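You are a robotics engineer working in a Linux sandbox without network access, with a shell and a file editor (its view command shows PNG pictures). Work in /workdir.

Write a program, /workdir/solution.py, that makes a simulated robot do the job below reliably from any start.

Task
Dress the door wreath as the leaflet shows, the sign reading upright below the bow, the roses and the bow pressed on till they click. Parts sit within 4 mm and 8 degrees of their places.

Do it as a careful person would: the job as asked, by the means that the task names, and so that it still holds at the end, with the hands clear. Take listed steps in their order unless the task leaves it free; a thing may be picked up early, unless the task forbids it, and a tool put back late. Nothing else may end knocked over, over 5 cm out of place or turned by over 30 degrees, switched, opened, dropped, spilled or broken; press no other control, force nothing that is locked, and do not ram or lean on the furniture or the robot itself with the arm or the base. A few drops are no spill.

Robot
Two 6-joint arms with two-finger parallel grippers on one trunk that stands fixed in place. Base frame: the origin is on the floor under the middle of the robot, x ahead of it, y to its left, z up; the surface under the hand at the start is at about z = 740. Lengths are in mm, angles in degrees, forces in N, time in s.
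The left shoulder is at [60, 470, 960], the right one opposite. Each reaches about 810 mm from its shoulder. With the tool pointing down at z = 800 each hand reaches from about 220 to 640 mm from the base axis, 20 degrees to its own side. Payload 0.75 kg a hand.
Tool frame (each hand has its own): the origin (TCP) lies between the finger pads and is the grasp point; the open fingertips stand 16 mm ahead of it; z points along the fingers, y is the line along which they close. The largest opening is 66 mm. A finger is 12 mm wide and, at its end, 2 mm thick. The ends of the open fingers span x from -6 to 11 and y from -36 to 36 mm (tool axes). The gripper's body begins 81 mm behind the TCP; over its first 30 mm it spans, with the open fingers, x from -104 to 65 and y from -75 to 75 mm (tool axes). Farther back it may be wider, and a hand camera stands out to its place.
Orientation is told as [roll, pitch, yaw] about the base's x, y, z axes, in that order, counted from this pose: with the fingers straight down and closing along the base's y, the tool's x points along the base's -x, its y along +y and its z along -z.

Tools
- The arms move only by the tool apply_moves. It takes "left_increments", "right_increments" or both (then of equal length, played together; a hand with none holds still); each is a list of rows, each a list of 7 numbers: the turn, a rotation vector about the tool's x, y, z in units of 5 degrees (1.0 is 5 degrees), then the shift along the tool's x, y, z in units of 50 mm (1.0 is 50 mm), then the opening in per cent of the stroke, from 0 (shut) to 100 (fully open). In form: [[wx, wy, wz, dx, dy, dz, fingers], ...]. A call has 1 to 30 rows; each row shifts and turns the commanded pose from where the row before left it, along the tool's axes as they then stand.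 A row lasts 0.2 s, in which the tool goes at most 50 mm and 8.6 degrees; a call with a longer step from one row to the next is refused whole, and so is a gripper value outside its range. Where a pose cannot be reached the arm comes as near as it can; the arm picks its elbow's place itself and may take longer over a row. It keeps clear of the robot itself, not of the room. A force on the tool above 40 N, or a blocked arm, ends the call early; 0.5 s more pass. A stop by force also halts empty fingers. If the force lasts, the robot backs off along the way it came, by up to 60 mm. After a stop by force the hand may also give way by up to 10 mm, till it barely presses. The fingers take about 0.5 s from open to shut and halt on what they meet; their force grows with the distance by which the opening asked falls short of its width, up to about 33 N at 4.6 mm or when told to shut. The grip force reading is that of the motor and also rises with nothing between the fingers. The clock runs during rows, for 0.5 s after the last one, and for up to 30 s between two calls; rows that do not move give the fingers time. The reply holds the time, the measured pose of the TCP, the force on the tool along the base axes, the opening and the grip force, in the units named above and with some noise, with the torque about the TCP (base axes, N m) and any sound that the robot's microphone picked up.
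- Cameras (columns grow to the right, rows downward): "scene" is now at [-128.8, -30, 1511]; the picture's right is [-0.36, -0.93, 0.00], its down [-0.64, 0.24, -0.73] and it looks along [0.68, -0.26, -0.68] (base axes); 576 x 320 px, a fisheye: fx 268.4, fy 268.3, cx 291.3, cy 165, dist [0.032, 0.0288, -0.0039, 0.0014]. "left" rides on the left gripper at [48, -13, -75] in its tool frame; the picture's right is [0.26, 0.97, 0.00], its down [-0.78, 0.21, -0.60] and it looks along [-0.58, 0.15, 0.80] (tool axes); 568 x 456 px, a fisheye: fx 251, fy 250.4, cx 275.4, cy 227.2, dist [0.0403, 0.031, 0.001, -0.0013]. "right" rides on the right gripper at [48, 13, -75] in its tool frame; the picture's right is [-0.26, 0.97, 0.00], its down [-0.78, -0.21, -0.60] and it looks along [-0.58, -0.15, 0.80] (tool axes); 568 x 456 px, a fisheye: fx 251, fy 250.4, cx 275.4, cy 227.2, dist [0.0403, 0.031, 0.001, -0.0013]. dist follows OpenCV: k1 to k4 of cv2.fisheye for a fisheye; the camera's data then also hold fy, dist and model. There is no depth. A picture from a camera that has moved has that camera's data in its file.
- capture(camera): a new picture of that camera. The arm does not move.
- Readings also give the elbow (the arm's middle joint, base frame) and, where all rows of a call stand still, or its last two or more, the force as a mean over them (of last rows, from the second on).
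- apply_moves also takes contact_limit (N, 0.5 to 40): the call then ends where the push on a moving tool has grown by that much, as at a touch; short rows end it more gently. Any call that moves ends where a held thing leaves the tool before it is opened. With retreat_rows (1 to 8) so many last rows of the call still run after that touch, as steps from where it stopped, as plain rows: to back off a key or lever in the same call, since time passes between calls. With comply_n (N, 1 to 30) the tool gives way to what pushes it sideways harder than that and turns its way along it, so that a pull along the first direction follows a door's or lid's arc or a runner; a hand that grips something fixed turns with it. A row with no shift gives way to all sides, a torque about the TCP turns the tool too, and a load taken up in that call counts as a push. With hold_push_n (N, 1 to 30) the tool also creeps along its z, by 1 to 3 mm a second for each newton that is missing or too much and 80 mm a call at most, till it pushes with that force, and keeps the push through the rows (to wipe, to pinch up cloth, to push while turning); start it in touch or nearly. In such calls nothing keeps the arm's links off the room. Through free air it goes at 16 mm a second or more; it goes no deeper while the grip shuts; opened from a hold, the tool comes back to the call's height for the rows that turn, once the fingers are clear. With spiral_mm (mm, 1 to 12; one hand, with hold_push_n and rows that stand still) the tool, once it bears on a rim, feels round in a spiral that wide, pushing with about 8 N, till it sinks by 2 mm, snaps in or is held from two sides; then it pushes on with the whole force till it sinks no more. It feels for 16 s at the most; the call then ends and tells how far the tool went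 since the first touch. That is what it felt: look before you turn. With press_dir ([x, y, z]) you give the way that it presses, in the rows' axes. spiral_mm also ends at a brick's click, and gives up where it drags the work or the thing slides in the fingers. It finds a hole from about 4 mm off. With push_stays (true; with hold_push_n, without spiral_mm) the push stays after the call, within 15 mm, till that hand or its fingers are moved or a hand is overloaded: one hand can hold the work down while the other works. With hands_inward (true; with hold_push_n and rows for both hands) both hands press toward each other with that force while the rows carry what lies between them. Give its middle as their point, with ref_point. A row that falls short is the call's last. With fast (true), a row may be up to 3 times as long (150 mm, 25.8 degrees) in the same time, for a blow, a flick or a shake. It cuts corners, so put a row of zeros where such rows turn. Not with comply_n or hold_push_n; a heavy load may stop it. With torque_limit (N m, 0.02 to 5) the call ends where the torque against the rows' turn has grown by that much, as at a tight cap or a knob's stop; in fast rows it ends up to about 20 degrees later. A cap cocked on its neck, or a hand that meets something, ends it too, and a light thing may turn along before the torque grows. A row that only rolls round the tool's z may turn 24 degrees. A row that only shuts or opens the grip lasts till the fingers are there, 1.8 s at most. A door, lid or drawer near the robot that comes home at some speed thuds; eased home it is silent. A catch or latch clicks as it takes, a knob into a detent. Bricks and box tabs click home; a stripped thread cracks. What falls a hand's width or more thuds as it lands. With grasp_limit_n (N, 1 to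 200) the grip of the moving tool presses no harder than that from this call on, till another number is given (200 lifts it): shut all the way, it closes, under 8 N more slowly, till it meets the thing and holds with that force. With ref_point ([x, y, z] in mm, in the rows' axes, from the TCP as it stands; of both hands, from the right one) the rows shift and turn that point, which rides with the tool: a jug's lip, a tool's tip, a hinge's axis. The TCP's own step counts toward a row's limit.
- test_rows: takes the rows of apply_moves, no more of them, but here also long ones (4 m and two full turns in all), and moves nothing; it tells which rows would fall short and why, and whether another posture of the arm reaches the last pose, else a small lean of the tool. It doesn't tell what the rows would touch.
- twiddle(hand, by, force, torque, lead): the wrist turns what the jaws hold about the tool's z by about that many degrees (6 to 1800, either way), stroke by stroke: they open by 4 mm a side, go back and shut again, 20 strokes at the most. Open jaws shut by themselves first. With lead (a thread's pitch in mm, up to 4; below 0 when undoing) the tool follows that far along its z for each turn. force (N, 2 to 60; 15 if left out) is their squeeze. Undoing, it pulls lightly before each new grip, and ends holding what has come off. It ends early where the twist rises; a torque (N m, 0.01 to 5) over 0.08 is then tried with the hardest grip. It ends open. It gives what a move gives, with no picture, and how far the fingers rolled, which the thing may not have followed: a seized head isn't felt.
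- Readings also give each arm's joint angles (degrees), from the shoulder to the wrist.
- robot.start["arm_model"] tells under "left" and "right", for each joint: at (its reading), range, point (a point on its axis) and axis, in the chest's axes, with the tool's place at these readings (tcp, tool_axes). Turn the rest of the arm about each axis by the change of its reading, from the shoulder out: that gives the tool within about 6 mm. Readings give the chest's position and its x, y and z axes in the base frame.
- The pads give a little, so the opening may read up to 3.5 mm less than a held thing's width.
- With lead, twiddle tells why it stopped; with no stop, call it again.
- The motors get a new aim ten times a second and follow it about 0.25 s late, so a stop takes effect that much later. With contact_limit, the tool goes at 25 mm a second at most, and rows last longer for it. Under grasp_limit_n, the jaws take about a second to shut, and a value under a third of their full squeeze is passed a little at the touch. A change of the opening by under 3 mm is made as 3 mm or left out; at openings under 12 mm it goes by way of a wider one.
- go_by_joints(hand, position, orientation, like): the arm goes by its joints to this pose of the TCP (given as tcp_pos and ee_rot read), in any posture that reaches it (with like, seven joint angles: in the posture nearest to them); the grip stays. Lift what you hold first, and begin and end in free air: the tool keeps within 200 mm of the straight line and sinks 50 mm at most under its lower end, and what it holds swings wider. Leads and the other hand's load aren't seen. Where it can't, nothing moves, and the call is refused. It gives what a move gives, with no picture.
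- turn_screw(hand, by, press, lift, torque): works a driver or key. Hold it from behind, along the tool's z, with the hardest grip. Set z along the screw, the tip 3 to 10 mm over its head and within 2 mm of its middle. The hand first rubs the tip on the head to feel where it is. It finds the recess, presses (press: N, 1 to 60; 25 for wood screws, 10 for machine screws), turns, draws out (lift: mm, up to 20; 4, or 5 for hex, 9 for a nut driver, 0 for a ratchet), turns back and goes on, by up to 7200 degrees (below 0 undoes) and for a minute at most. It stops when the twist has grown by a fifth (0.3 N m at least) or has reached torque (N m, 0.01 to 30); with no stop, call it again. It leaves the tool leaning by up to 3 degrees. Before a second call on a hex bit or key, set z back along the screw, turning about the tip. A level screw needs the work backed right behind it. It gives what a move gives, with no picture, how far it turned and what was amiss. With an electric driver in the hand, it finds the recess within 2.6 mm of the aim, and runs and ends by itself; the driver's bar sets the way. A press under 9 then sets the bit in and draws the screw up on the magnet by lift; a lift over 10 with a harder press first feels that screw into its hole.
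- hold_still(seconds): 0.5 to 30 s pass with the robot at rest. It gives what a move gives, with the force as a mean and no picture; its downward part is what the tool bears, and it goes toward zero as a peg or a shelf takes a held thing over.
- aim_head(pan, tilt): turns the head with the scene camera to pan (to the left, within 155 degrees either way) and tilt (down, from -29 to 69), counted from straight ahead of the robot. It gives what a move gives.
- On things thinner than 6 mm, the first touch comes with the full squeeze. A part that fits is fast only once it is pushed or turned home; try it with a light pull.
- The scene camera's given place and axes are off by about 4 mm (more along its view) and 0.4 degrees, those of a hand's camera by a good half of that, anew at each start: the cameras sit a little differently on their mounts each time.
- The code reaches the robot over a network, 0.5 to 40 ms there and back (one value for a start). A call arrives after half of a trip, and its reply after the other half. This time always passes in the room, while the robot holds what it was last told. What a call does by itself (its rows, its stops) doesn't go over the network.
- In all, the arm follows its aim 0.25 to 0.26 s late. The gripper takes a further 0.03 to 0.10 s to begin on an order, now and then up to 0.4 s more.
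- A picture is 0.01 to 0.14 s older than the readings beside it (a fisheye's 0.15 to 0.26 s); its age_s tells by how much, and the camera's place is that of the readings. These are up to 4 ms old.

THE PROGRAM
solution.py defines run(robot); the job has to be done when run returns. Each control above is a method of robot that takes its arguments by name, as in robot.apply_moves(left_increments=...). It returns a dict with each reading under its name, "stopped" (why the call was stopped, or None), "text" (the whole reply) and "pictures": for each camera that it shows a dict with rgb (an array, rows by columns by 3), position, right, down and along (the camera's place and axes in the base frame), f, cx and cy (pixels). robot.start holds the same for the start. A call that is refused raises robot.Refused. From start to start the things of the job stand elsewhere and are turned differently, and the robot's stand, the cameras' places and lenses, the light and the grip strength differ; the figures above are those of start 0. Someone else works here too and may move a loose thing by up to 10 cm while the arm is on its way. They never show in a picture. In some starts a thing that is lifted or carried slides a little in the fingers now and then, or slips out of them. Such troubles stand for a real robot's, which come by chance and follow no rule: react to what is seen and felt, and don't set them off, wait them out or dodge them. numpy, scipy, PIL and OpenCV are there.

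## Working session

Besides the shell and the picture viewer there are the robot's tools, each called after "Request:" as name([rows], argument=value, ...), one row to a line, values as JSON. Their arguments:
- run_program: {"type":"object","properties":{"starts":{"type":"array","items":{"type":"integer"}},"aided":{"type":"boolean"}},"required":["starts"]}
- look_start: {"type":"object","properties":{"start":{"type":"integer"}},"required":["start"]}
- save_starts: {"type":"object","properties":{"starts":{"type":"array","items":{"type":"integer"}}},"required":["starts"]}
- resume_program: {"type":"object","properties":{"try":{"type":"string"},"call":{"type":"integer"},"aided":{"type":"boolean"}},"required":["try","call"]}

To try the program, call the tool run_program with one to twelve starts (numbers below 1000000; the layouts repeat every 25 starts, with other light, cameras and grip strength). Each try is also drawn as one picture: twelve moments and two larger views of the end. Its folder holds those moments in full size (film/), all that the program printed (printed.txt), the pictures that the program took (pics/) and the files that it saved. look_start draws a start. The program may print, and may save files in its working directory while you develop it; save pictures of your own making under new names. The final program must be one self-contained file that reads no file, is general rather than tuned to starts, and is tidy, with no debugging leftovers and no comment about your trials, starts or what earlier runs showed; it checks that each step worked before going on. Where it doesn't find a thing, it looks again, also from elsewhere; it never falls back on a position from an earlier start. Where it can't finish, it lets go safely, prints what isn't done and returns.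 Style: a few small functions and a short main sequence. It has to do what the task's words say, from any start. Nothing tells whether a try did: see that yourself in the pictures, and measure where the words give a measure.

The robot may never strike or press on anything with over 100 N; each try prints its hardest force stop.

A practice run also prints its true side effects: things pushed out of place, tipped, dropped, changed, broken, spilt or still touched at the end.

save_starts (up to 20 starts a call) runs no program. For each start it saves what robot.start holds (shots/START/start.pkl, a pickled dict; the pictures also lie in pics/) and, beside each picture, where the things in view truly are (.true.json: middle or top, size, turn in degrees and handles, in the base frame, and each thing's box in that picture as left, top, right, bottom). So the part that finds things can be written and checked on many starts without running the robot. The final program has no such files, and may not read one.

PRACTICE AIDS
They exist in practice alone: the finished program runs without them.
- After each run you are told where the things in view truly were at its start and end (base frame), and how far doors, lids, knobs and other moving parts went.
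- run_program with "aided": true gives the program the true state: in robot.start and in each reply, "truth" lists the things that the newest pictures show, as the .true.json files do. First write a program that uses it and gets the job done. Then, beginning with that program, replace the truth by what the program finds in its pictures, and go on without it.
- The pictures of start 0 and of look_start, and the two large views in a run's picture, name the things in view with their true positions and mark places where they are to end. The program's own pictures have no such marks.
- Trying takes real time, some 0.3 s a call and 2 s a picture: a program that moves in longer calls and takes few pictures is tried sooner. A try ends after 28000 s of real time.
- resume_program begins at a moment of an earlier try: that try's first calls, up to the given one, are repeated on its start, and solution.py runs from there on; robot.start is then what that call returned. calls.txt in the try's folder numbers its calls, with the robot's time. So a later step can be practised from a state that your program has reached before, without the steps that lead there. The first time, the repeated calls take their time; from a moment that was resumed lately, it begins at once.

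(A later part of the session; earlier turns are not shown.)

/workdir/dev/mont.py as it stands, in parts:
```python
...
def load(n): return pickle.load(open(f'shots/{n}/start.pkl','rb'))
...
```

```bash
cd /workdir; ls; ls dev dev/src runs/009_start7; cat dev/src/a_base.py
```

```text
__pycache__
dev
pics
runs
shots
solution.py
start0
tmp
dev:
aid.py
cal1.py
cal2.py
cal3.py
e1.py
edge.py
fing.py
fing2.py
fr1.py
fr2.py
fr3.py
fr4.py
geo.py
head0.py
leaf.py
lib.py
mk.sh
mont.py
plot.py
src
t1.py
t2.py
truths.py
view.py

dev/src:
a_base.py
b_ring.py
x_log.py

runs/009_start7:
calls.txt
film
film.png
log.pkl
notes.txt
pics
printed.txt
solution.py
import cv2
import numpy as np
from scipy.ndimage import map_coordinates
from scipy.optimize import least_squares
from scipy.spatial.transform import Rotation

TABLE, BOARD, DISC, SAFE = 740.0, 749.0, 778.0, 895.0
UP = np.array([0.0, 0.0, 1.0])


# ---------------------------------------------------------------- geometry

def turn(axis, degrees):
    """4x4 pose that turns about the x, y or z axis."""
    c, s = np.cos(np.radians(degrees)), np.sin(np.radians(degrees))
    i, j = {"x": (1, 2), "y": (2, 0), "z": (0, 1)}[axis]
    pose = np.eye(4)
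    pose[i, i], pose[i, j], pose[j, i], pose[j, j] = c, -s, s, c
    return pose


def shift(vector, rotvec=None):
    """4x4 pose from a position and an optional rotation vector in degrees."""
    pose = np.eye(4)
    pose[:3, 3] = vector
    if rotvec is not None:
        pose[:3, :3] = cv2.Rodrigues(np.radians(np.asarray(rotvec, float)))[0]
    return pose


def apply(pose, points):
    return np.asarray(points, float) @ pose[:3, :3].T + pose[:3, 3]


def inverse(pose):
    return np.linalg.inv(pose)


def rotvec(pose):
    return Rotation.from_matrix(pose[:3, :3]).as_rotvec(degrees=True)


def norm(vector):
    return np.linalg.norm(vector, axis=-1)


def wrap(degrees, period=360):
    return (degrees + period / 2) % period - period / 2


def bearing(vector):
    return np.degrees(np.arctan2(vector[1], vector[0]))


def heading(degrees):
    return np.array([np.cos(np.radians(degrees)), np.sin(np.radians(degrees)), 0.0])


def leaning(position, azimuth, tilt):
    """Tool pose with the fingers leaning from straight down toward an azimuth."""
    return shift(position) @ turn("z", azimuth) @ turn("y", 180 - tilt)


def lathe(profile, sides=36):
    """Points of a solid of revolution given as (radius, height) pairs."""
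    angle = np.arange(sides) * 2 * np.pi / sides
    return np.concatenate([np.c_[r * np.cos(angle), r * np.sin(angle), np.full(sides, z)] for r, z in profile])


# -------------------------------------------------------------------- arms

UPPER_ARM, KINK = np.hypot(60, 300), np.degrees(np.arctan2(60, 300))
LOW = np.array([-170, -100, 24, -170, 12, -172])
HIGH = np.array([170, 68, 170, 170, 122, 172])
SLACK = np.array([0.10, 0.85, 0.27, 0.12, 0.12, 0.12])
DROOP = np.array([0.0, -0.7, 0.1, 0.0, -0.2, 0.0])


class Trouble(Exception):
    """A step that did not work out."""


class Arm:
    """One arm: kinematics with calibrated errors, and moves that make up for joint friction."""

    def __init__(self, robot, name):
        self.robot, self.name = robot, name
        self.side = 1 if name == "right" else -1
        self.shoulder = np.array([60.0, -470.0 * self.side, 960.0])
        self.errors, self.base = np.zeros(15), np.eye(4)
        self.droop, self.way, self.opening = DROOP.copy(), np.zeros(6), 100.0
        self.read(robot.start)
        self.sent = self.forward(self.joints)
        self.mount = inverse(self.sent) @ camera_pose(robot.start["pictures"][name])

    def forward(self, q):
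        pose = shift(self.shoulder) @ turn("z", self.side * q[0]) @ turn("y", q[1]) @ shift([60, 0, 300])
        pose = pose @ turn("y", q[2]) @ shift([0, 0, 300]) @ turn("z", self.side * q[3])
        return pose @ turn("y", q[4]) @ turn("z", self.side * q[5]) @ shift([0, 0, 200])

    def backward(self, pose):
        """Joint angles of a pose; the elbow comes out straight where it is too far away."""
        wrist = pose[:3, 3] - 200 * pose[:3, 2] - self.shoulder
        span, azimuth = min(norm(wrist), UPPER_ARM + 300), bearing(wrist)
        bend = np.degrees(np.arccos(np.clip((span ** 2 - UPPER_ARM ** 2 - 300 ** 2) / (600 * UPPER_ARM), -1, 1)))
        lift = np.degrees(np.arccos(np.clip((span ** 2 + UPPER_ARM ** 2 - 300 ** 2) / (2 * span * UPPER_ARM), -1, 1)))
        lean = np.degrees(np.arctan2(norm(wrist[:2]), wrist[2])) - lift - KINK
        m = (turn("z", azimuth) @ turn("y", lean + bend + KINK)).T @ pose
        roll, pitch, spin = bearing(m[:2, 2]), np.degrees(np.arccos(np.clip(m[2, 2], -1, 1))), bearing([-m[2, 0], m[2, 1]])
        return np.array([self.side * azimuth, lean, bend + KINK, self.side * roll, pitch, self.side * spin])

    def offsets(self, q, errors):
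        """True minus read joint angles: encoder offsets and sag under gravity."""
        upper, fore, hand = np.sin(np.radians([q[1] + KINK, q[1] + q[2], q[1] + q[2] + q[4]]))
        return errors[:6] + np.array([0, errors[12] * (upper + 0.6 * fore - 1.3), errors[13] * (fore - 1), 0, errors[14] * hand, 0])

    def tool(self, q=None, errors=None):
        """True tool pose at read joint angles."""
        q, errors = self.joints if q is None else q, self.errors if errors is None else errors
        return self.base @ self.forward(q + self.offsets(q, errors))

    def eye(self, errors=None):
        """True pose of the hand camera in the tool frame."""
        errors = self.errors if errors is None else errors
        return shift(errors[6:9]) @ self.mount @ shift([0, 0, 0], errors[9:12])

    def solve(self, pose):
        """Joint readings at which the tool truly has this pose."""
        q = self.backward(inverse(self.base) @ pose)
        return q - self.offsets(q, self.errors)

    def reaches(self, pose):
        q = self.solve(pose)
        return bool(np.all(q > LOW) and np.all(q < HIGH))

    def read(self, reply):
        roll, pitch, yaw = reply[self.name + "_ee_rot"]
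        pose = shift(reply[self.name + "_tcp_pos"]) @ turn("z", yaw) @ turn("y", pitch) @ turn("x", roll) @ turn("y", 180)
        self.joints, self.reply = self.backward(pose), reply
        self.width = reply[self.name + "_gripper_width"]
        self.force = np.array(reply[self.name + "_wrist_force"])

    def send(self, commands, rest=0, **options):
        """Play commanded joint angles, one row each, then some rows at rest."""
        rows = []
        for command in commands:
            pose = self.forward(command)
            step, self.sent = inverse(self.sent) @ pose, pose
            rows.append([*(rotvec(step) / 5).tolist(), *(step[:3, 3] / 50).tolist(), self.opening])
        rows += [[0, 0, 0, 0, 0, 0, self.opening]] * rest
        for first in range(0, len(rows), 30):
            self.read(self.robot.apply_moves(**{self.name + "_increments": rows[first:first + 30]}, **options))
            if self.reply["stopped"] or "out of reach" in self.reply["text"]:
                self.sent, self.way = self.forward(self.joints + self.droop), np.zeros(6)
                raise Trouble(f"the {self.name} arm was stopped: {self.reply['stopped']}")

    def follow(self, path, pace=40.0, rest=0):
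        """Go through joint angles, at most pace mm a row, leading each joint by its friction."""
        path, commands, last = [self.joints, *path], [], self.backward(self.sent)
        for here, there in zip(path, path[1:]):
            self.way = np.where(abs(there - here) > 0.04, np.sign(there - here), self.way)
            lead = self.droop + SLACK * self.way
            for goal in ([here + lead] if not commands else []) + [there + lead]:
                poses = [self.forward(q) for q in np.linspace(last, goal, 9)]
                steps = [inverse(a) @ b for a, b in zip(poses, poses[1:])]
                length = 8 * max(max(norm(s[:3, 3]) / (pace if commands else 45), norm(rotvec(s)) / 7.5) for s in steps)
                commands += list(np.linspace(last, goal, int(length) + 2)[1:])
                last = goal
        self.send(commands, rest)
        self.droop -= np.clip(self.joints - path[-1], -3, 3) * 0.7

    def line(self, pose, pace=15.0, rest=0):
        """Go to a pose on a straight line."""
        start = self.tool()
        step = inverse(start) @ pose
        count = int(max(norm(step[:3, 3]) / 15, norm(rotvec(step)) / 5)) + 1
        shares = np.arange(1, count + 1) / count
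        self.follow([self.solve(start @ shift(step[:3, 3] * f, rotvec(step) * f)) for f in shares], pace, rest)

    def settle(self, pose, point=(0, 0, 0), within=0.5, tries=8):
        """Correct until a point of the tool is where the pose puts it; height counts less."""
        for _ in range(tries):
            miss = apply(self.tool(), point) - apply(pose, point)
            if norm(miss * [1, 1, 0.4]) < within:
                break
            self.follow([self.solve(pose)], 5)

    def raised(self, pose, height=SAFE):
        """The pose at a height that clears the table, drawn in where the arm is too short for it."""
        pose = shift(UP * max(0, height - pose[2, 3])) @ pose
        inward = heading(bearing(self.shoulder - pose[:3, 3]))
        while self.solve(pose)[2] < LOW[2] + 1:
            pose = shift(inward * 3) @ pose
        return pose

    def travel(self, pose):
        """Go to a pose by way of the free air above the table."""
        if self.tool()[2, 3] < SAFE - 10:
            self.line(self.raised(self.tool()), 25)
        above = self.raised(pose)
        path = [self.raised(self.tool(q), SAFE - 10) for q in np.linspace(self.joints, self.solve(above), 9)[1:]]
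        self.follow([self.solve(p) for p in path])
        if pose[2, 3] < SAFE:
            self.line(pose, 25)

    def home(self):
        azimuth = -12 * self.side
        self.travel(leaning(self.shoulder + 380 * heading(azimuth) + 20 * UP, azimuth, 0))

    def fingers(self, width, **options):
        self.opening = float(np.clip(width / 0.66, 0, 100))
        self.send([], 1, **options)
        self.send([], 2, **options)

    def look(self):
        self.send([], 1)
        return View(self.robot.capture(camera=self.name)["pictures"][self.name], self)


# ---------------------------------------------------------------- pictures

def camera_pose(picture):
    pose = shift(picture["position"])
    pose[:3, :3] = Rotation.from_matrix(np.transpose([picture["right"], picture["down"], picture["along"]])).as_matrix()
    return pose


class View:
    """A picture with its lens and the place that it was taken from."""

    def __init__(self, picture, arm=None):
        self.rgb, self.arm, self.given = picture["rgb"], arm, camera_pose(picture)
        self.focus, self.centre = np.array([picture["f"], picture["fy"]]), np.array([picture["cx"], picture["cy"]])
        self.dist = np.array(picture["dist"])
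        if arm:
            self.joints, self.width = arm.backward(self.given @ inverse(arm.mount)), arm.width
        self.smooth = cv2.GaussianBlur(self.rgb.astype(np.float32) / 255, (0, 0), 0.6)

    def pose(self, errors=None):
        return self.arm.tool(self.joints, errors) @ self.arm.eye(errors) if self.arm else self.given

    def lens(self, local):
        """Pixels of points in the camera's frame."""
        radius = np.maximum(norm(local[..., :2]), 1e-9)
        angle = np.arctan2(radius, local[..., 2])
        bent = angle * np.polyval([*self.dist[::-1], 1], angle ** 2)
        return self.centre + self.focus * local[..., :2] * (bent / radius)[..., None]

    def project(self, points):
        return self.lens(apply(inverse(self.pose()), points))

    def rays(self, pixels):
        flat = (np.asarray(pixels, float) - self.centre) / self.focus
        bent, angles = np.maximum(norm(flat), 1e-9), np.linspace(0, 1.7, 400)
        angle = np.interp(bent, angles * np.polyval([*self.dist[::-1], 1], angles ** 2), angles)
        local = np.concatenate([flat * (np.sin(angle) / bent)[..., None], np.cos(angle)[..., None]], -1)
        return local @ self.pose()[:3, :3].T

    def ground(self, pixels, height):
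        """Where the pixels' rays meet a level."""
        rays, eye = self.rays(pixels), self.pose()[:3, 3]
        return eye + rays * ((height - eye[2]) / rays[..., 2:])


def sample(image, pixels):
    return map_coordinates(image, [pixels[..., 1], pixels[..., 0]], order=1, mode="nearest")


def outline(project, solids, spacing=2.0):
    """Points on the outline of a union of convex solids, and their outward normals in the picture."""
    hulls = []
    for solid in solids:
        pixels = project(solid)
        order = cv2.convexHull(pixels.astype(np.float32), returnPoints=False)[:, 0]
        order = np.r_[order, order[0]]
        edges = np.diff(pixels[order], axis=0)
        hulls.append((solid[order], pixels[order], norm(edges) + 1e-9, edges[:, ::-1] * [1, -1] / (norm(edges)[:, None] + 1e-9)))
    points, normals = [], []
    for k, (corners, pixels, lengths, outward) in enumerate(hulls):
        along = np.r_[0, np.cumsum(lengths)]
        stops = np.arange(0, along[-1], spacing)
        edge = np.searchsorted(along, stops, "right") - 1
        share = ((stops - along[edge]) / lengths[edge])[:, None]
        beyond = pixels[edge] * (1 - share) + pixels[edge + 1] * share + 1.5 * outward[edge]
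        free = np.ones(len(stops), bool)
        for _, other, _, sides in hulls[:k] + hulls[k + 1:]:
            free &= (beyond @ sides.T - (other[:-1] * sides).sum(1)).max(1) > 0.5
        points.append((corners[edge] * (1 - share) + corners[edge + 1] * share)[free])
        normals.append(outward[edge][free])
    return np.concatenate(points), np.concatenate(normals)


def edges(image, pixels, normals, reach):
    """The steepest fall of the image along each normal: its pixels and its strength."""
    steps = np.arange(-reach - 1, reach + 1.01, 0.5)
    values = sample(image, pixels[:, None] + normals[:, None] * steps[:, None])
    fall, steps = values[:, :-4] - values[:, 4:], steps[2:-2]
    best = np.clip(np.argmax(fall * np.exp(-0.5 * (steps / reach) ** 2), 1), 1, len(steps) - 2)
    a, b, c = (fall[np.arange(len(best)), best + k] for k in (-1, 0, 1))
    offset = steps[best] + 0.5 * np.clip(0.5 * (a - c) / np.minimum(a - 2 * b + c, -1e-6), -1, 1)
    return pixels + normals * offset[:, None], np.maximum(b, 0)
```

```bash
cd /workdir; cat dev/src/b_ring.py dev/src/x_log.py dev/aid.py dev/e1.py dev/mk.sh dev/lib.py
```

```text
FINGER = [[(x, y, z) for x, z, thick in corners for y in (0, thick)] for corners in (
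    [(11, 16, 2.5), (-1, 16, 2.5), (24, -44, 20), (-11, -63, 24), (24, -63, 24)],
    [(24, -44, 20), (34, -54, 23), (34, -64, 23), (30, -81, 26), (-14, -81, 26), (-11, -63, 24)])]


def cover(view, solids, margin=0):
    """Mask of the pixels that convex solids cover."""
    mask = np.zeros(view.rgb.shape[:2], np.uint8)
    for solid in solids:
        hull = cv2.convexHull(np.clip(view.project(solid), -2000, 2000).astype(np.int32))
        cv2.fillConvexPoly(mask, hull, 1)
        if margin:
            cv2.polylines(mask, [hull], True, 1, 2 * margin)
    return mask > 0


def finger_solids(width):
    blend = np.linspace(0, 1, 7)[:, None, None, None]
    solids = [(np.array(part) + [0, width / 2, 0]) * [1, side, 1] for part in FINGER for side in (-1, 1)]
    return [(solid[:, None] * blend + solid[None] * (1 - blend)).reshape(-1, 3) for solid in solids]


def clear_pixels(view, margin=6):
    """Mask of the pixels that lie inside the lens circle and are not hidden by the fingers."""
    rows, columns = np.indices(view.rgb.shape[:2])
    mask = np.hypot(columns - view.centre[0], rows - view.centre[1]) < 1.12 * view.focus[0]
    mask[:3], mask[-3:], mask[:, :3], mask[:, -3:] = False, False, False, False
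    if view.arm:
        tool = view.arm.tool(view.joints)
        mask &= ~cover(view, [apply(tool, solid) for solid in finger_solids(view.width)], margin)
    return mask.astype(np.float32)


def overhead(view, images, centre, half, step):
    """Images of a view laid flat on the level of the centre, and the place of each cell."""
    x, y = np.meshgrid(*(np.arange(-h, h + step / 2, step) for h in np.broadcast_to(half, 2)), indexing="ij")
    places = np.dstack([x, y, 0 * x]) + centre
    pixels = view.project(places).astype(np.float32)
    return [cv2.remap(image, pixels, None, cv2.INTER_LINEAR) for image in images], places


def blur(image, sigma):
    return cv2.GaussianBlur(image.astype(np.float32), (0, 0), sigma)


def greenness(view):
    red, green, blue = cv2.split(view.smooth)
    return (green - np.maximum(red, blue)) / (green + 0.06)


def whiteness(view):
    return view.smooth.min(2) ** 2


def fit(views, solids, feature, place, prior, sigma, reaches=(6, 4, 3, 2), start=None, masks=None):
    """Parameters that lay the solids' outline on the edges in the views, and the share of it that fits.

    place(parameters, view) is the pose of the solids in the camera's frame."""
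    images, masks = [feature(view) for view in views], masks or [clear_pixels(view) for view in views]
    x, sigma = np.array(prior if start is None else start, float), np.array(sigma, float)
    for reach in reaches:
        misses, slopes, weights = [], [], []
        for k, (view, image, mask) in enumerate(zip(views, images, masks)):
            pose = place(x, view)
            points, normals = outline(lambda p: view.lens(apply(pose, p)), solids)
            seen = sample(mask, view.lens(apply(pose, points))) > 0.9
            points, normals = points[seen], normals[seen]
            pixels = view.lens(apply(pose, points))
            targets, strength = edges(image, pixels, normals, reach)
            moves = [((view.lens(apply(place(x + step, view), points)) - pixels) * normals).sum(1) * 100
                     for step in np.diag(sigma) / 100]
            slopes.append(np.c_[np.transpose(moves), 0.3 * np.eye(len(views))[[k] * len(points)]])
            misses.append(((targets - pixels) * normals).sum(1))
            weights.append(np.minimum(strength / (np.percentile(np.r_[strength, 0], 60) + 1e-6), 1))
        miss, slope, weight = np.concatenate(misses), np.concatenate(slopes), np.concatenate(weights)
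        pull, left = np.r_[(prior - x) / sigma, np.zeros(len(views))], miss
        for scale in (1, 0.5, 0.25, 0.25):
            trust = 2 * weight / (1 + (left / (scale * reach)) ** 2)
            step = np.linalg.solve(slope.T @ (slope * trust[:, None]) + np.eye(len(pull)), slope.T @ (trust * miss) + pull)
            left = miss - slope @ step
        x = x + step[:len(x)] * sigma
    return x, np.sum((abs(left) < 1) & (weight > 0.3)) / (len(left) + 10)


# -------------------------------------------------------------------- ring

PEG = [lathe([(9, 0), (9, -1.2)]), lathe([(3.2, 0), (3.2, 9)], 16), lathe([(2.1, 9), (2.1, 15), (1.1, 18)], 12)]
PEGS = np.array([100 * heading(45 * k) for k in range(8)])
ERROR_SIGMA = np.array([1.5, 1, 1, 3, 2, 3, 2, 2, 2, 0.3, 0.3, 0.3, 0.3, 0.3, 0.3])


def ring_pose(x):
    return shift([x[0], x[1], DISC]) @ turn("z", x[2])


def ring_centre(view, near, half):
    """Middle of the best ring of leaves on the table, and how much of it shows."""
    (green,), places = overhead(view, [(greenness(view) > 0.08) * clear_pixels(view)], [*near[:2], 770], half, 3)
    radius = 3 * np.hypot(*np.mgrid[-50:51, -50:51])
    band, hole = (radius > 78) & (radius < 122), radius < 65
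    score = cv2.filter2D(green, -1, band / band.sum() - 0.5 * hole / hole.sum(), borderType=cv2.BORDER_CONSTANT)
    return places.reshape(-1, 3)[score.argmax()], score.max()


def spot_pegs(view, near):
    """Bearings and pixels of the white peg discs, found without trusting the camera's pose."""
    centre = ring_centre(view, near, 190)[0] * [1, 1, 0] + [0, 0, DISC + 1]
    (white, clear), places = overhead(view, [view.smooth.min(2), clear_pixels(view)], centre, 150, 1.5)
    spots = (blur(white, 3) - blur(white, 9)) * (blur(clear, 4) > 0.97) * (abs(norm(places - centre) - 100) < 18)
    peaks = places[(spots == cv2.dilate(spots, np.ones((21, 21)))) & (spots > 0.45 * spots.max())]
    angles = bearing((peaks - centre).T)
    yaw = np.degrees(np.angle(np.exp(8j * np.radians(angles)).sum())) / 8
    regular = abs(wrap(angles - yaw, 45)) < 9
    return angles[regular], view.project(peaks[regular])


def calibrate(views, near):
    """Find the ring and the errors of the arm that took the views; returns the ring's x, y and yaw."""
    arm, spots = views[0].arm, [spot_pegs(view, near) for view in views]
    yaw = np.degrees(np.angle(np.exp(8j * np.radians(np.concatenate([angles for angles, _ in spots]))).sum())) / 8
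    start, sigma = np.r_[near[:2], yaw, np.zeros(15)], np.r_[6, 6, 10, ERROR_SIGMA]

    def place(x, view):
        return inverse(view.pose(x[3:18])) @ ring_pose(x)

    def cost(x):
        misses = [view.lens(apply(place(x, view), PEGS[np.rint((angles - yaw) / 45).astype(int) % 8] + UP)) - pixels
                  for view, (angles, pixels) in zip(views, spots)]
        return np.r_[np.concatenate(misses).ravel() / 2, (x - start) / sigma]

    x = least_squares(cost, least_squares(cost, start, loss="soft_l1").x, loss="cauchy").x
    x, share = fit(views, [solid + peg for peg in PEGS for solid in PEG], whiteness, place, start, sigma, (4, 3, 2, 2), x)
    arm.errors = x[3:]
    return x[:3], share


def viewpoint(arm, target, azimuth, tilt, distance, lowest=850, sight=(-0.33, 0.1, 0.94)):
    """A reachable tool pose from which the hand camera sees a target ahead of the fingers."""
    pose = leaning([0, 0, 0], azimuth, tilt)
    ray = pose[:3, :3] @ (np.array(sight) * [1, -arm.side, 1])
    for far in np.arange(distance, distance + 250, 10):
        pose[:3, 3] = target - ray * far - pose[:3, :3] @ arm.mount[:3, 3]
        if pose[2, 3] >= lowest and arm.reaches(pose):
            return pose
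    return None


def ring_views(arm, centre):
    """Pictures of the ring from postures that differ enough to tell the joints' errors apart."""
    views, toward = [], bearing(centre - arm.shoulder)
    for swing, tilt, spin, aside, distance in [(0, 10, 0, 0, 300), (-45, 20, -10, -40, 220), (-35, 35, 25, 30, 180),
                                               (0, 35, -30, 0, 170), (35, 35, -20, -30, 180), (45, 20, 10, 40, 220),
                                               (25, 5, 20, 0, 200), (-25, 5, -20, 0, 200), (0, 25, 0, 0, 150)]:
        pose = viewpoint(arm, centre + aside * heading(toward + 90), toward + swing, tilt, distance)
        if pose is not None and arm.reaches(pose @ turn("z", spin)):
            arm.travel(pose @ turn("z", spin))
            views.append(arm.look())
    return views


# ---- development logging
import pickle, time, traceback
LOG=[]
np.set_printoptions(precision=2,suppress=True,linewidth=220)
def say(*a): print(f'[{len(LOG)}]',*a,file=open('notes.txt','a'))
class Spy:
    def __init__(s,robot): s.r=robot; s.start=robot.start; s.Refused=robot.Refused
    def __getattr__(s,name):
        def call(**kw):
            r=getattr(s.r,name)(**kw); LOG.append((name,kw,r)); return r
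        return call
def truth(r,name): return [t for t in r.get('truth',[]) if name in t['name']]
def heard(r): return [l for l in r['text'].split('\n') if not l.startswith(('left_','right_','time_s','chest','head pan')) and 'joints allow' not in l]
def run(robot):
    spy=Spy(robot); t=time.time()
    try: main(spy)
    except Exception: say(traceback.format_exc()); print(traceback.format_exc()[-600:])
    finally:
        say('real time',time.time()-t,'cpu',time.process_time())
        pickle.dump((robot.start,LOG,KEEP),open('log.pkl','wb'))
KEEP={}

def setup(robot,names=('left','right')):
    A={n:Arm(robot,n) for n in('left','right')}
    t=truth(robot.start,'vine ring')[0]; c=np.array([*t['centre'][:2],DISC]); ring=ring_pose([c[0],c[1],wrap(t['yaw'],45)])
    for a in A.values(): a.home()
    robot.aim_head(pan=0,tilt=48)
    for n in names:
        a=A[n]; x,sh=calibrate(ring_views(a,c),c); a.base=ring@inverse(ring_pose(x)); say(n,x,a.errors,sh); a.home()
        KEEP[n]=(a.errors,a.base)
    return A,ring
def now(robot,name,near,cam='scene'):
    r=robot.capture(camera=cam); T=truth(r,name) or truth(robot.hold_still(seconds=0.5),name)
    return min(T,key=lambda t:norm(np.array(t['centre'])-near)) if T else None
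def show(t): return None if t is None else (t['centre'],t['yaw'],t['tilt'],t['foot_top_z'])
def holding(point,where,az,tilt):
    return leaning(where,az,tilt)@shift(-np.array(point,float))
def state(a,point=(0,0,0)): return apply(a.tool(),point),'F',a.force,'w',a.width,a.reply[a.name+'_grip_force'],heard(a.reply)
def down(a,pose,point=(0,0,0),above=12):
    a.travel(shift(UP*(above+10))@pose); a.line(shift(UP*above)@pose,8); a.settle(shift(UP*above)@pose,point); a.line(pose,6); a.settle(pose,point)
def jac(a,q):
    T=a.forward(q); J=np.zeros((6,6))
    for i in range(6):
        T2=a.forward(q+np.eye(6)[i]*1e-3); J[:3,i]=(T2[:3,3]-T[:3,3])/np.radians(1e-3)/1000; J[3:,i]=rotvec(T2@inverse(T))/1e-3
    return J
def main(robot):
    A,ring=setup(robot); a=A['left']; C=np.array([10.5,0,16])
    c=ring[:3,3]*[1,1,0]+UP*BOARD
    a.fingers(0)
    spot=np.array([570,ring[1,3]+160,BOARD])
    for tilt,pt in((0,[5,0,16]),(30,C)):
        az=bearing(spot-a.shoulder); P=holding(pt,spot,az,tilt)
        down(a,shift(UP*5)@P,pt); say('hover',*state(a,pt))
        u=a.backward(a.sent); q5=a.solve(shift(UP*5)@P)
        for d in (3,1,-1,-3,-6,-10,-20,-30,-45):
            a.send([u+a.solve(shift(UP*d)@P)-q5],1); tau=jac(a,a.joints).T@np.r_[a.force,a.reply['left_wrist_torque']]
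            say(tilt,d,*state(a,pt),'du',a.backward(a.sent)-a.joints,'tau',tau)
        for lat in([8,0,0],[-8,0,0],[0,8,0],[0,-8,0]):
            a.send([u+a.solve(shift(UP*-45+lat)@P)-q5],1); tau=jac(a,a.joints).T@np.r_[a.force,a.reply['left_wrist_torque']]
            say(tilt,lat,*state(a,pt),'du',a.backward(a.sent)-a.joints,'tau',tau)
        a.send([u+a.solve(shift(UP*d)@P)-q5 for d in(-30,-15,0,15,30)])
    t=now(robot,'rosette',[504,244,754]); p=np.array([*t['centre'][:2],BOARD]); say(show(t))
    a.fingers(30); P=holding(C,p+UP*4,bearing(p-a.shoulder),30); down(a,P,C); say(*state(a,C)); a.look()
    a.fingers(0,grasp_limit_n=15); say(*state(a,C)); a.look(); say(show(now(robot,'rosette',p)))
    a.line(shift(UP*40)@P); say(*state(a,C)); a.look(); say(show(now(robot,'rosette',p)))
    peg=apply(ring,PEGS[3]); Q=holding(C,peg+UP*4,bearing(peg-a.shoulder),30)
    down(a,shift(UP*22)@Q,C); say('over',peg,*state(a,C)); a.look(); say(show(now(robot,'rosette',peg)))
    for d in(17,12,7,2,-2):
        a.line(shift(UP*d)@Q,4); say(d,*state(a,C),show(now(robot,'rosette',peg)))
    a.look(); a.fingers(28); say(*state(a,C),show(now(robot,'rosette',peg))); a.line(shift(UP*40)@Q); a.look(); say(show(now(robot,'rosette',peg)))
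    a.fingers(66); a.home()
#!/bin/bash
cd /workdir; cat dev/src/[a-w]_*.py dev/src/x_log.py "$@" > solution.py; python3 -m py_compile solution.py
import sys, glob, pickle, time
sys.path.insert(0,'/workdir/dev')
for f in sorted(glob.glob('/workdir/dev/src/[a-w]_*.py')): exec(compile(open(f).read(),f,'exec'))
from view import sheet
from truths import truth as truth0
np.set_printoptions(precision=2,suppress=True,linewidth=220)
class Rb:
    def __init__(s,start): s.start=start
def shot(n): return pickle.load(open(f'/workdir/shots/{n}/start.pkl','rb'))
def draw(view,solids,im=None,col=(0,255,255),sc=1):
    im=cv2.resize(view.rgb,None,fx=sc,fy=sc,interpolation=cv2.INTER_CUBIC) if im is None else im
    P,N=outline(view.project,solids,2.0)
    for u in view.project(P): cv2.circle(im,(int((u[0]+.5)*sc),int((u[1]+.5)*sc)),0 if sc<3 else 1,col,-1)
    return im
def crop(view,c,half,solids=(),n=300,gamma=1):
    eye=view.pose()[:3,3]; d=np.asarray(c,float)-eye; D=norm(d); d/=D
    r=np.cross(d,[0,0,1.]); r/=norm(r); u=np.cross(r,d); a=np.linspace(-half,half,n)
    uv=view.project(c+a[None,:,None]*r-a[:,None,None]*u).astype(np.float32)
    im=cv2.remap(view.rgb,uv,None,cv2.INTER_CUBIC)
    if gamma!=1: im=(255*(im/255.)**gamma).astype(np.uint8)
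    if len(solids):
        P,N=outline(view.project,solids,2.0); Q=P-eye; Q=Q*(D/(Q@d))[:,None]
        for x,y in zip(Q@r,Q@u): cv2.circle(im,(int(round((x+half)/(2*half)*(n-1))),int(round((half-y)/(2*half)*(n-1)))),1,(0,255,255),-1)
    return im
```

View /workdir/runs/009_start7/film.png

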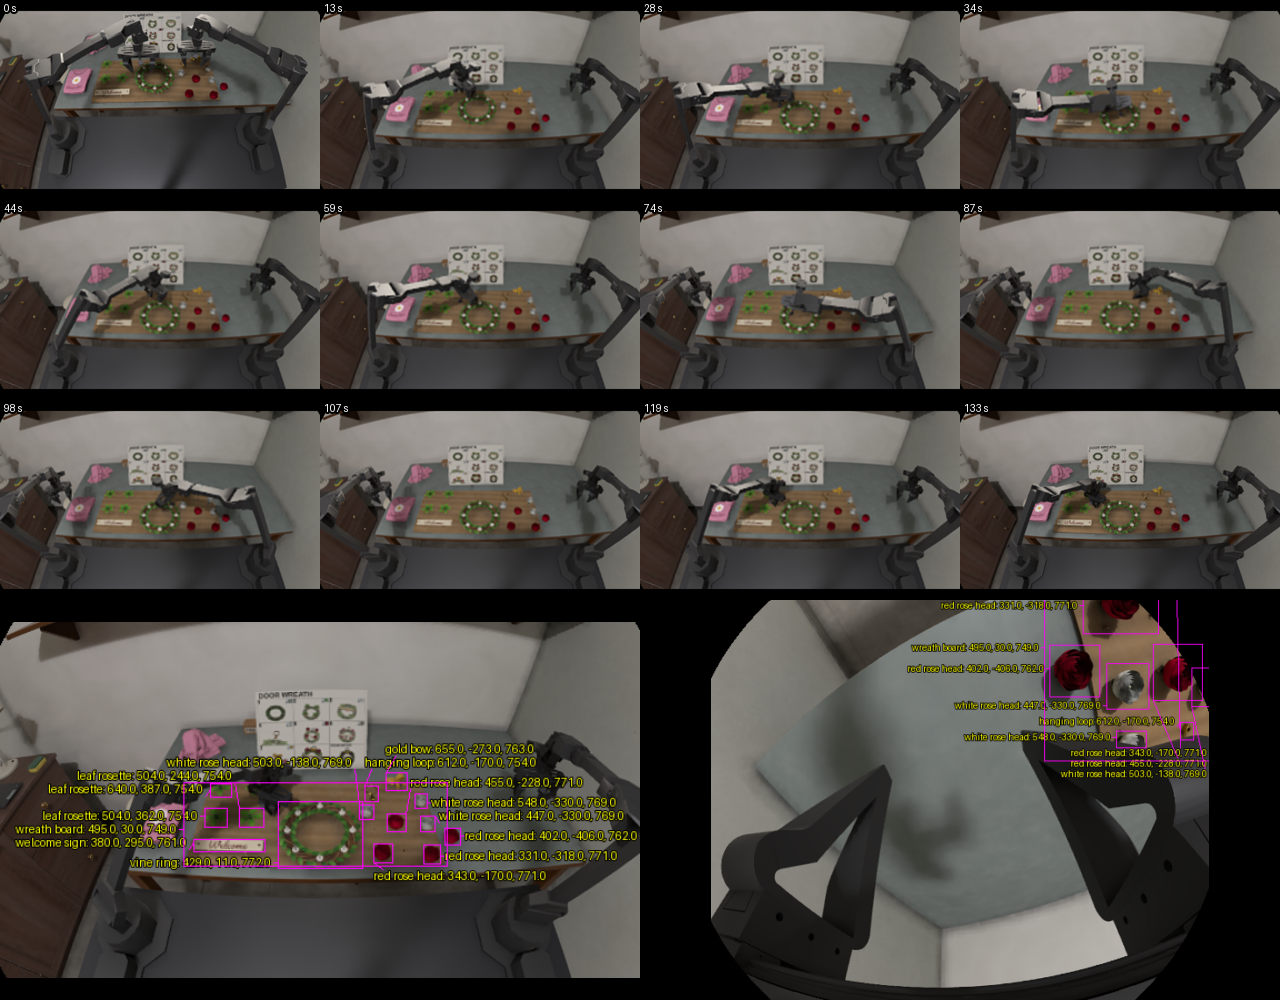

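```bash
cd /workdir; cat runs/009_start7/notes.txt | cut -c1-260; head -50 runs/009_start7/calls.txt | cut -c1-160; python3 - <<'E'
import pickle
s,L,K=pickle.load(open('runs/009_start7/log.pkl','rb'))
last=None
for i,(n,kw,r) in enumerate(L):
    t=[t for t in r.get('truth',[]) if 'vine' in t['name']]
    if t and t[0]['centre']!=last: last=t[0]['centre']; print(i,n,kw.get('camera'),last,t[0]['yaw'])
print([ (n,'truth' in r) for n,kw,r in L[:12]])
E
```

```text
[42] left [466.71  42.52   5.15] [-5.26 -0.71  0.54  1.66 -0.67 -2.22 -0.49  0.07  2.13  0.01  0.02  0.05 -0.15  0.37  0.06] 0.6639717028802425
[74] right [452.52  -6.82  -2.99] [-2.92  0.12 -0.71  0.08  1.1  -1.03 -2.09 -1.16 -2.53  0.01  0.04  0.03  0.06  0.11  0.2 ] 0.7389635316698656
[90] hover [569.84 190.12 754.52] F [-1.3  0.2  1.6] w 0.0 23.3 []
[91] 0 3 [569.86 190.02 752.23] F [-6.3  4.8  4.4] w 0.0 23.5 [] du [-0.22  0.19  0.19 -0.4  -0.26 -0.22] tau [-0.25 -0.82  1.44 -0.11  1.61 -0.03]
[92] 0 1 [569.87 190.02 752.13] F [-2.4  2.8  6. ] w 0.0 23.3 [] du [-0.22  0.39  0.2  -0.4  -0.47 -0.22] tau [-0.54 -2.42 -0.29 -0.22  0.87 -0.  ]
[93] 0 -1 [570.07 190.01 752.13] F [-3.9  2.9  8. ] w 0.0 22.8 [] du [-0.21  0.56  0.28 -0.4  -0.72 -0.2 ] tau [-0.16 -3.2  -0.35 -0.1   1.19  0.02]
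[94] 0 -3 [570.19 189.71 751.83] F [-6.2  4.4 11. ] w 0.0 23.7 [] du [-0.23  0.76  0.24 -0.39 -0.78 -0.24] tau [-0.12 -4.24 -0.2  -0.12  1.79 -0.02]
[95] 0 -6 [570.52 189.5  751.83] F [-7.5  4.4 14.9] w 0.0 22.8 [] du [-0.24  1.07  0.25 -0.37 -1.   -0.25] tau [ 0.27 -6.19 -0.93  0.05  1.97 -0.02]
[96] 0 -10 [570.62 189.5  751.73] F [-11.6   7.7  20. ] w 0.0 23.6 [] du [-0.23  1.47  0.28 -0.37 -1.42 -0.25] tau [ 0.03 -7.87 -0.51 -0.07  3.09 -0.04]
[97] 0 -20 [571.05 189.49 751.82] F [-20.1  13.1  31. ] w 0.0 23.5 [] du [-0.21  2.57  0.2  -0.36 -2.34 -0.23] tau [  0.11 -11.68   0.06   0.04   5.33  -0.01]
[98] Traceback (most recent call last):
  File "solution.py", line 479, in run
    try: main(spy)
         ~~~~^^^^^
  File "solution.py", line 519, in main
    a.send([u+a.solve(shift(UP*d)@P)-q5],1); tau=jac(a,a.joints).T@np.r_[a.force,a.reply['left_wrist_torque']]
    ~~~~~~^^^^^^^^^^^^^^^^^^^^^^^^^^^^^^^^^
  File "solution.py", line 155, in send
    raise Trouble(f"the {self.name} arm was stopped: {self.reply['stopped']}")
<run_path>.Trouble: the left arm was stopped: stopped in row 2 (left hand): the force on the tool passed its limit at 40 N (the readings are from after the stop); the commanded pose is now the measured one

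[98] real time 53.11751747131348 cpu 7.016827157
1 4.0 s apply_moves
2 8.0 s apply_moves
3 9.1 s aim_head
4 13.0 s apply_moves
5 13.8 s apply_moves
6 13.8 s capture
7 16.1 s apply_moves
8 17.1 s apply_moves
9 17.8 s apply_moves
10 17.8 s capture
11 20.2 s apply_moves
12 21.5 s apply_moves
13 22.2 s apply_moves
14 22.2 s capture
15 23.6 s apply_moves
16 27.5 s apply_moves
17 29.1 s apply_moves
18 29.8 s apply_moves
19 29.8 s capture
20 31.1 s apply_moves
21 33.7 s apply_moves
22 35.0 s apply_moves
23 35.8 s apply_moves
24 35.8 s capture
25 37.1 s apply_moves
26 39.5 s apply_moves
27 40.4 s apply_moves
28 41.1 s apply_moves
29 41.1 s capture
30 43.5 s apply_moves
31 44.5 s apply_moves
32 45.2 s apply_moves
33 45.2 s capture
34 47.6 s apply_moves
35 48.5 s apply_moves
36 49.2 s apply_moves
37 49.3 s capture
38 50.2 s apply_moves
39 52.6 s apply_moves
40 54.1 s apply_moves
41 54.8 s apply_moves
42 54.8 s capture
43 58.6 s apply_moves
44 62.6 s apply_moves
45 66.8 s apply_moves
46 67.5 s apply_moves
47 67.5 s capture
48 69.9 s apply_moves
49 70.8 s apply_moves
50 71.5 s apply_moves
0 apply_moves None [490.0, 30.0, 772.0] -90.0
12 apply_moves None [429.0, 11.0, 772.0] -90.0
[('apply_moves', True), ('apply_moves', True), ('aim_head', True), ('apply_moves', True), ('apply_moves', True), ('capture', True), ('apply_moves', True), ('apply_moves', True), ('apply_moves', True), ('capture', True), ('apply_moves', True), ('apply_moves', True)]
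```

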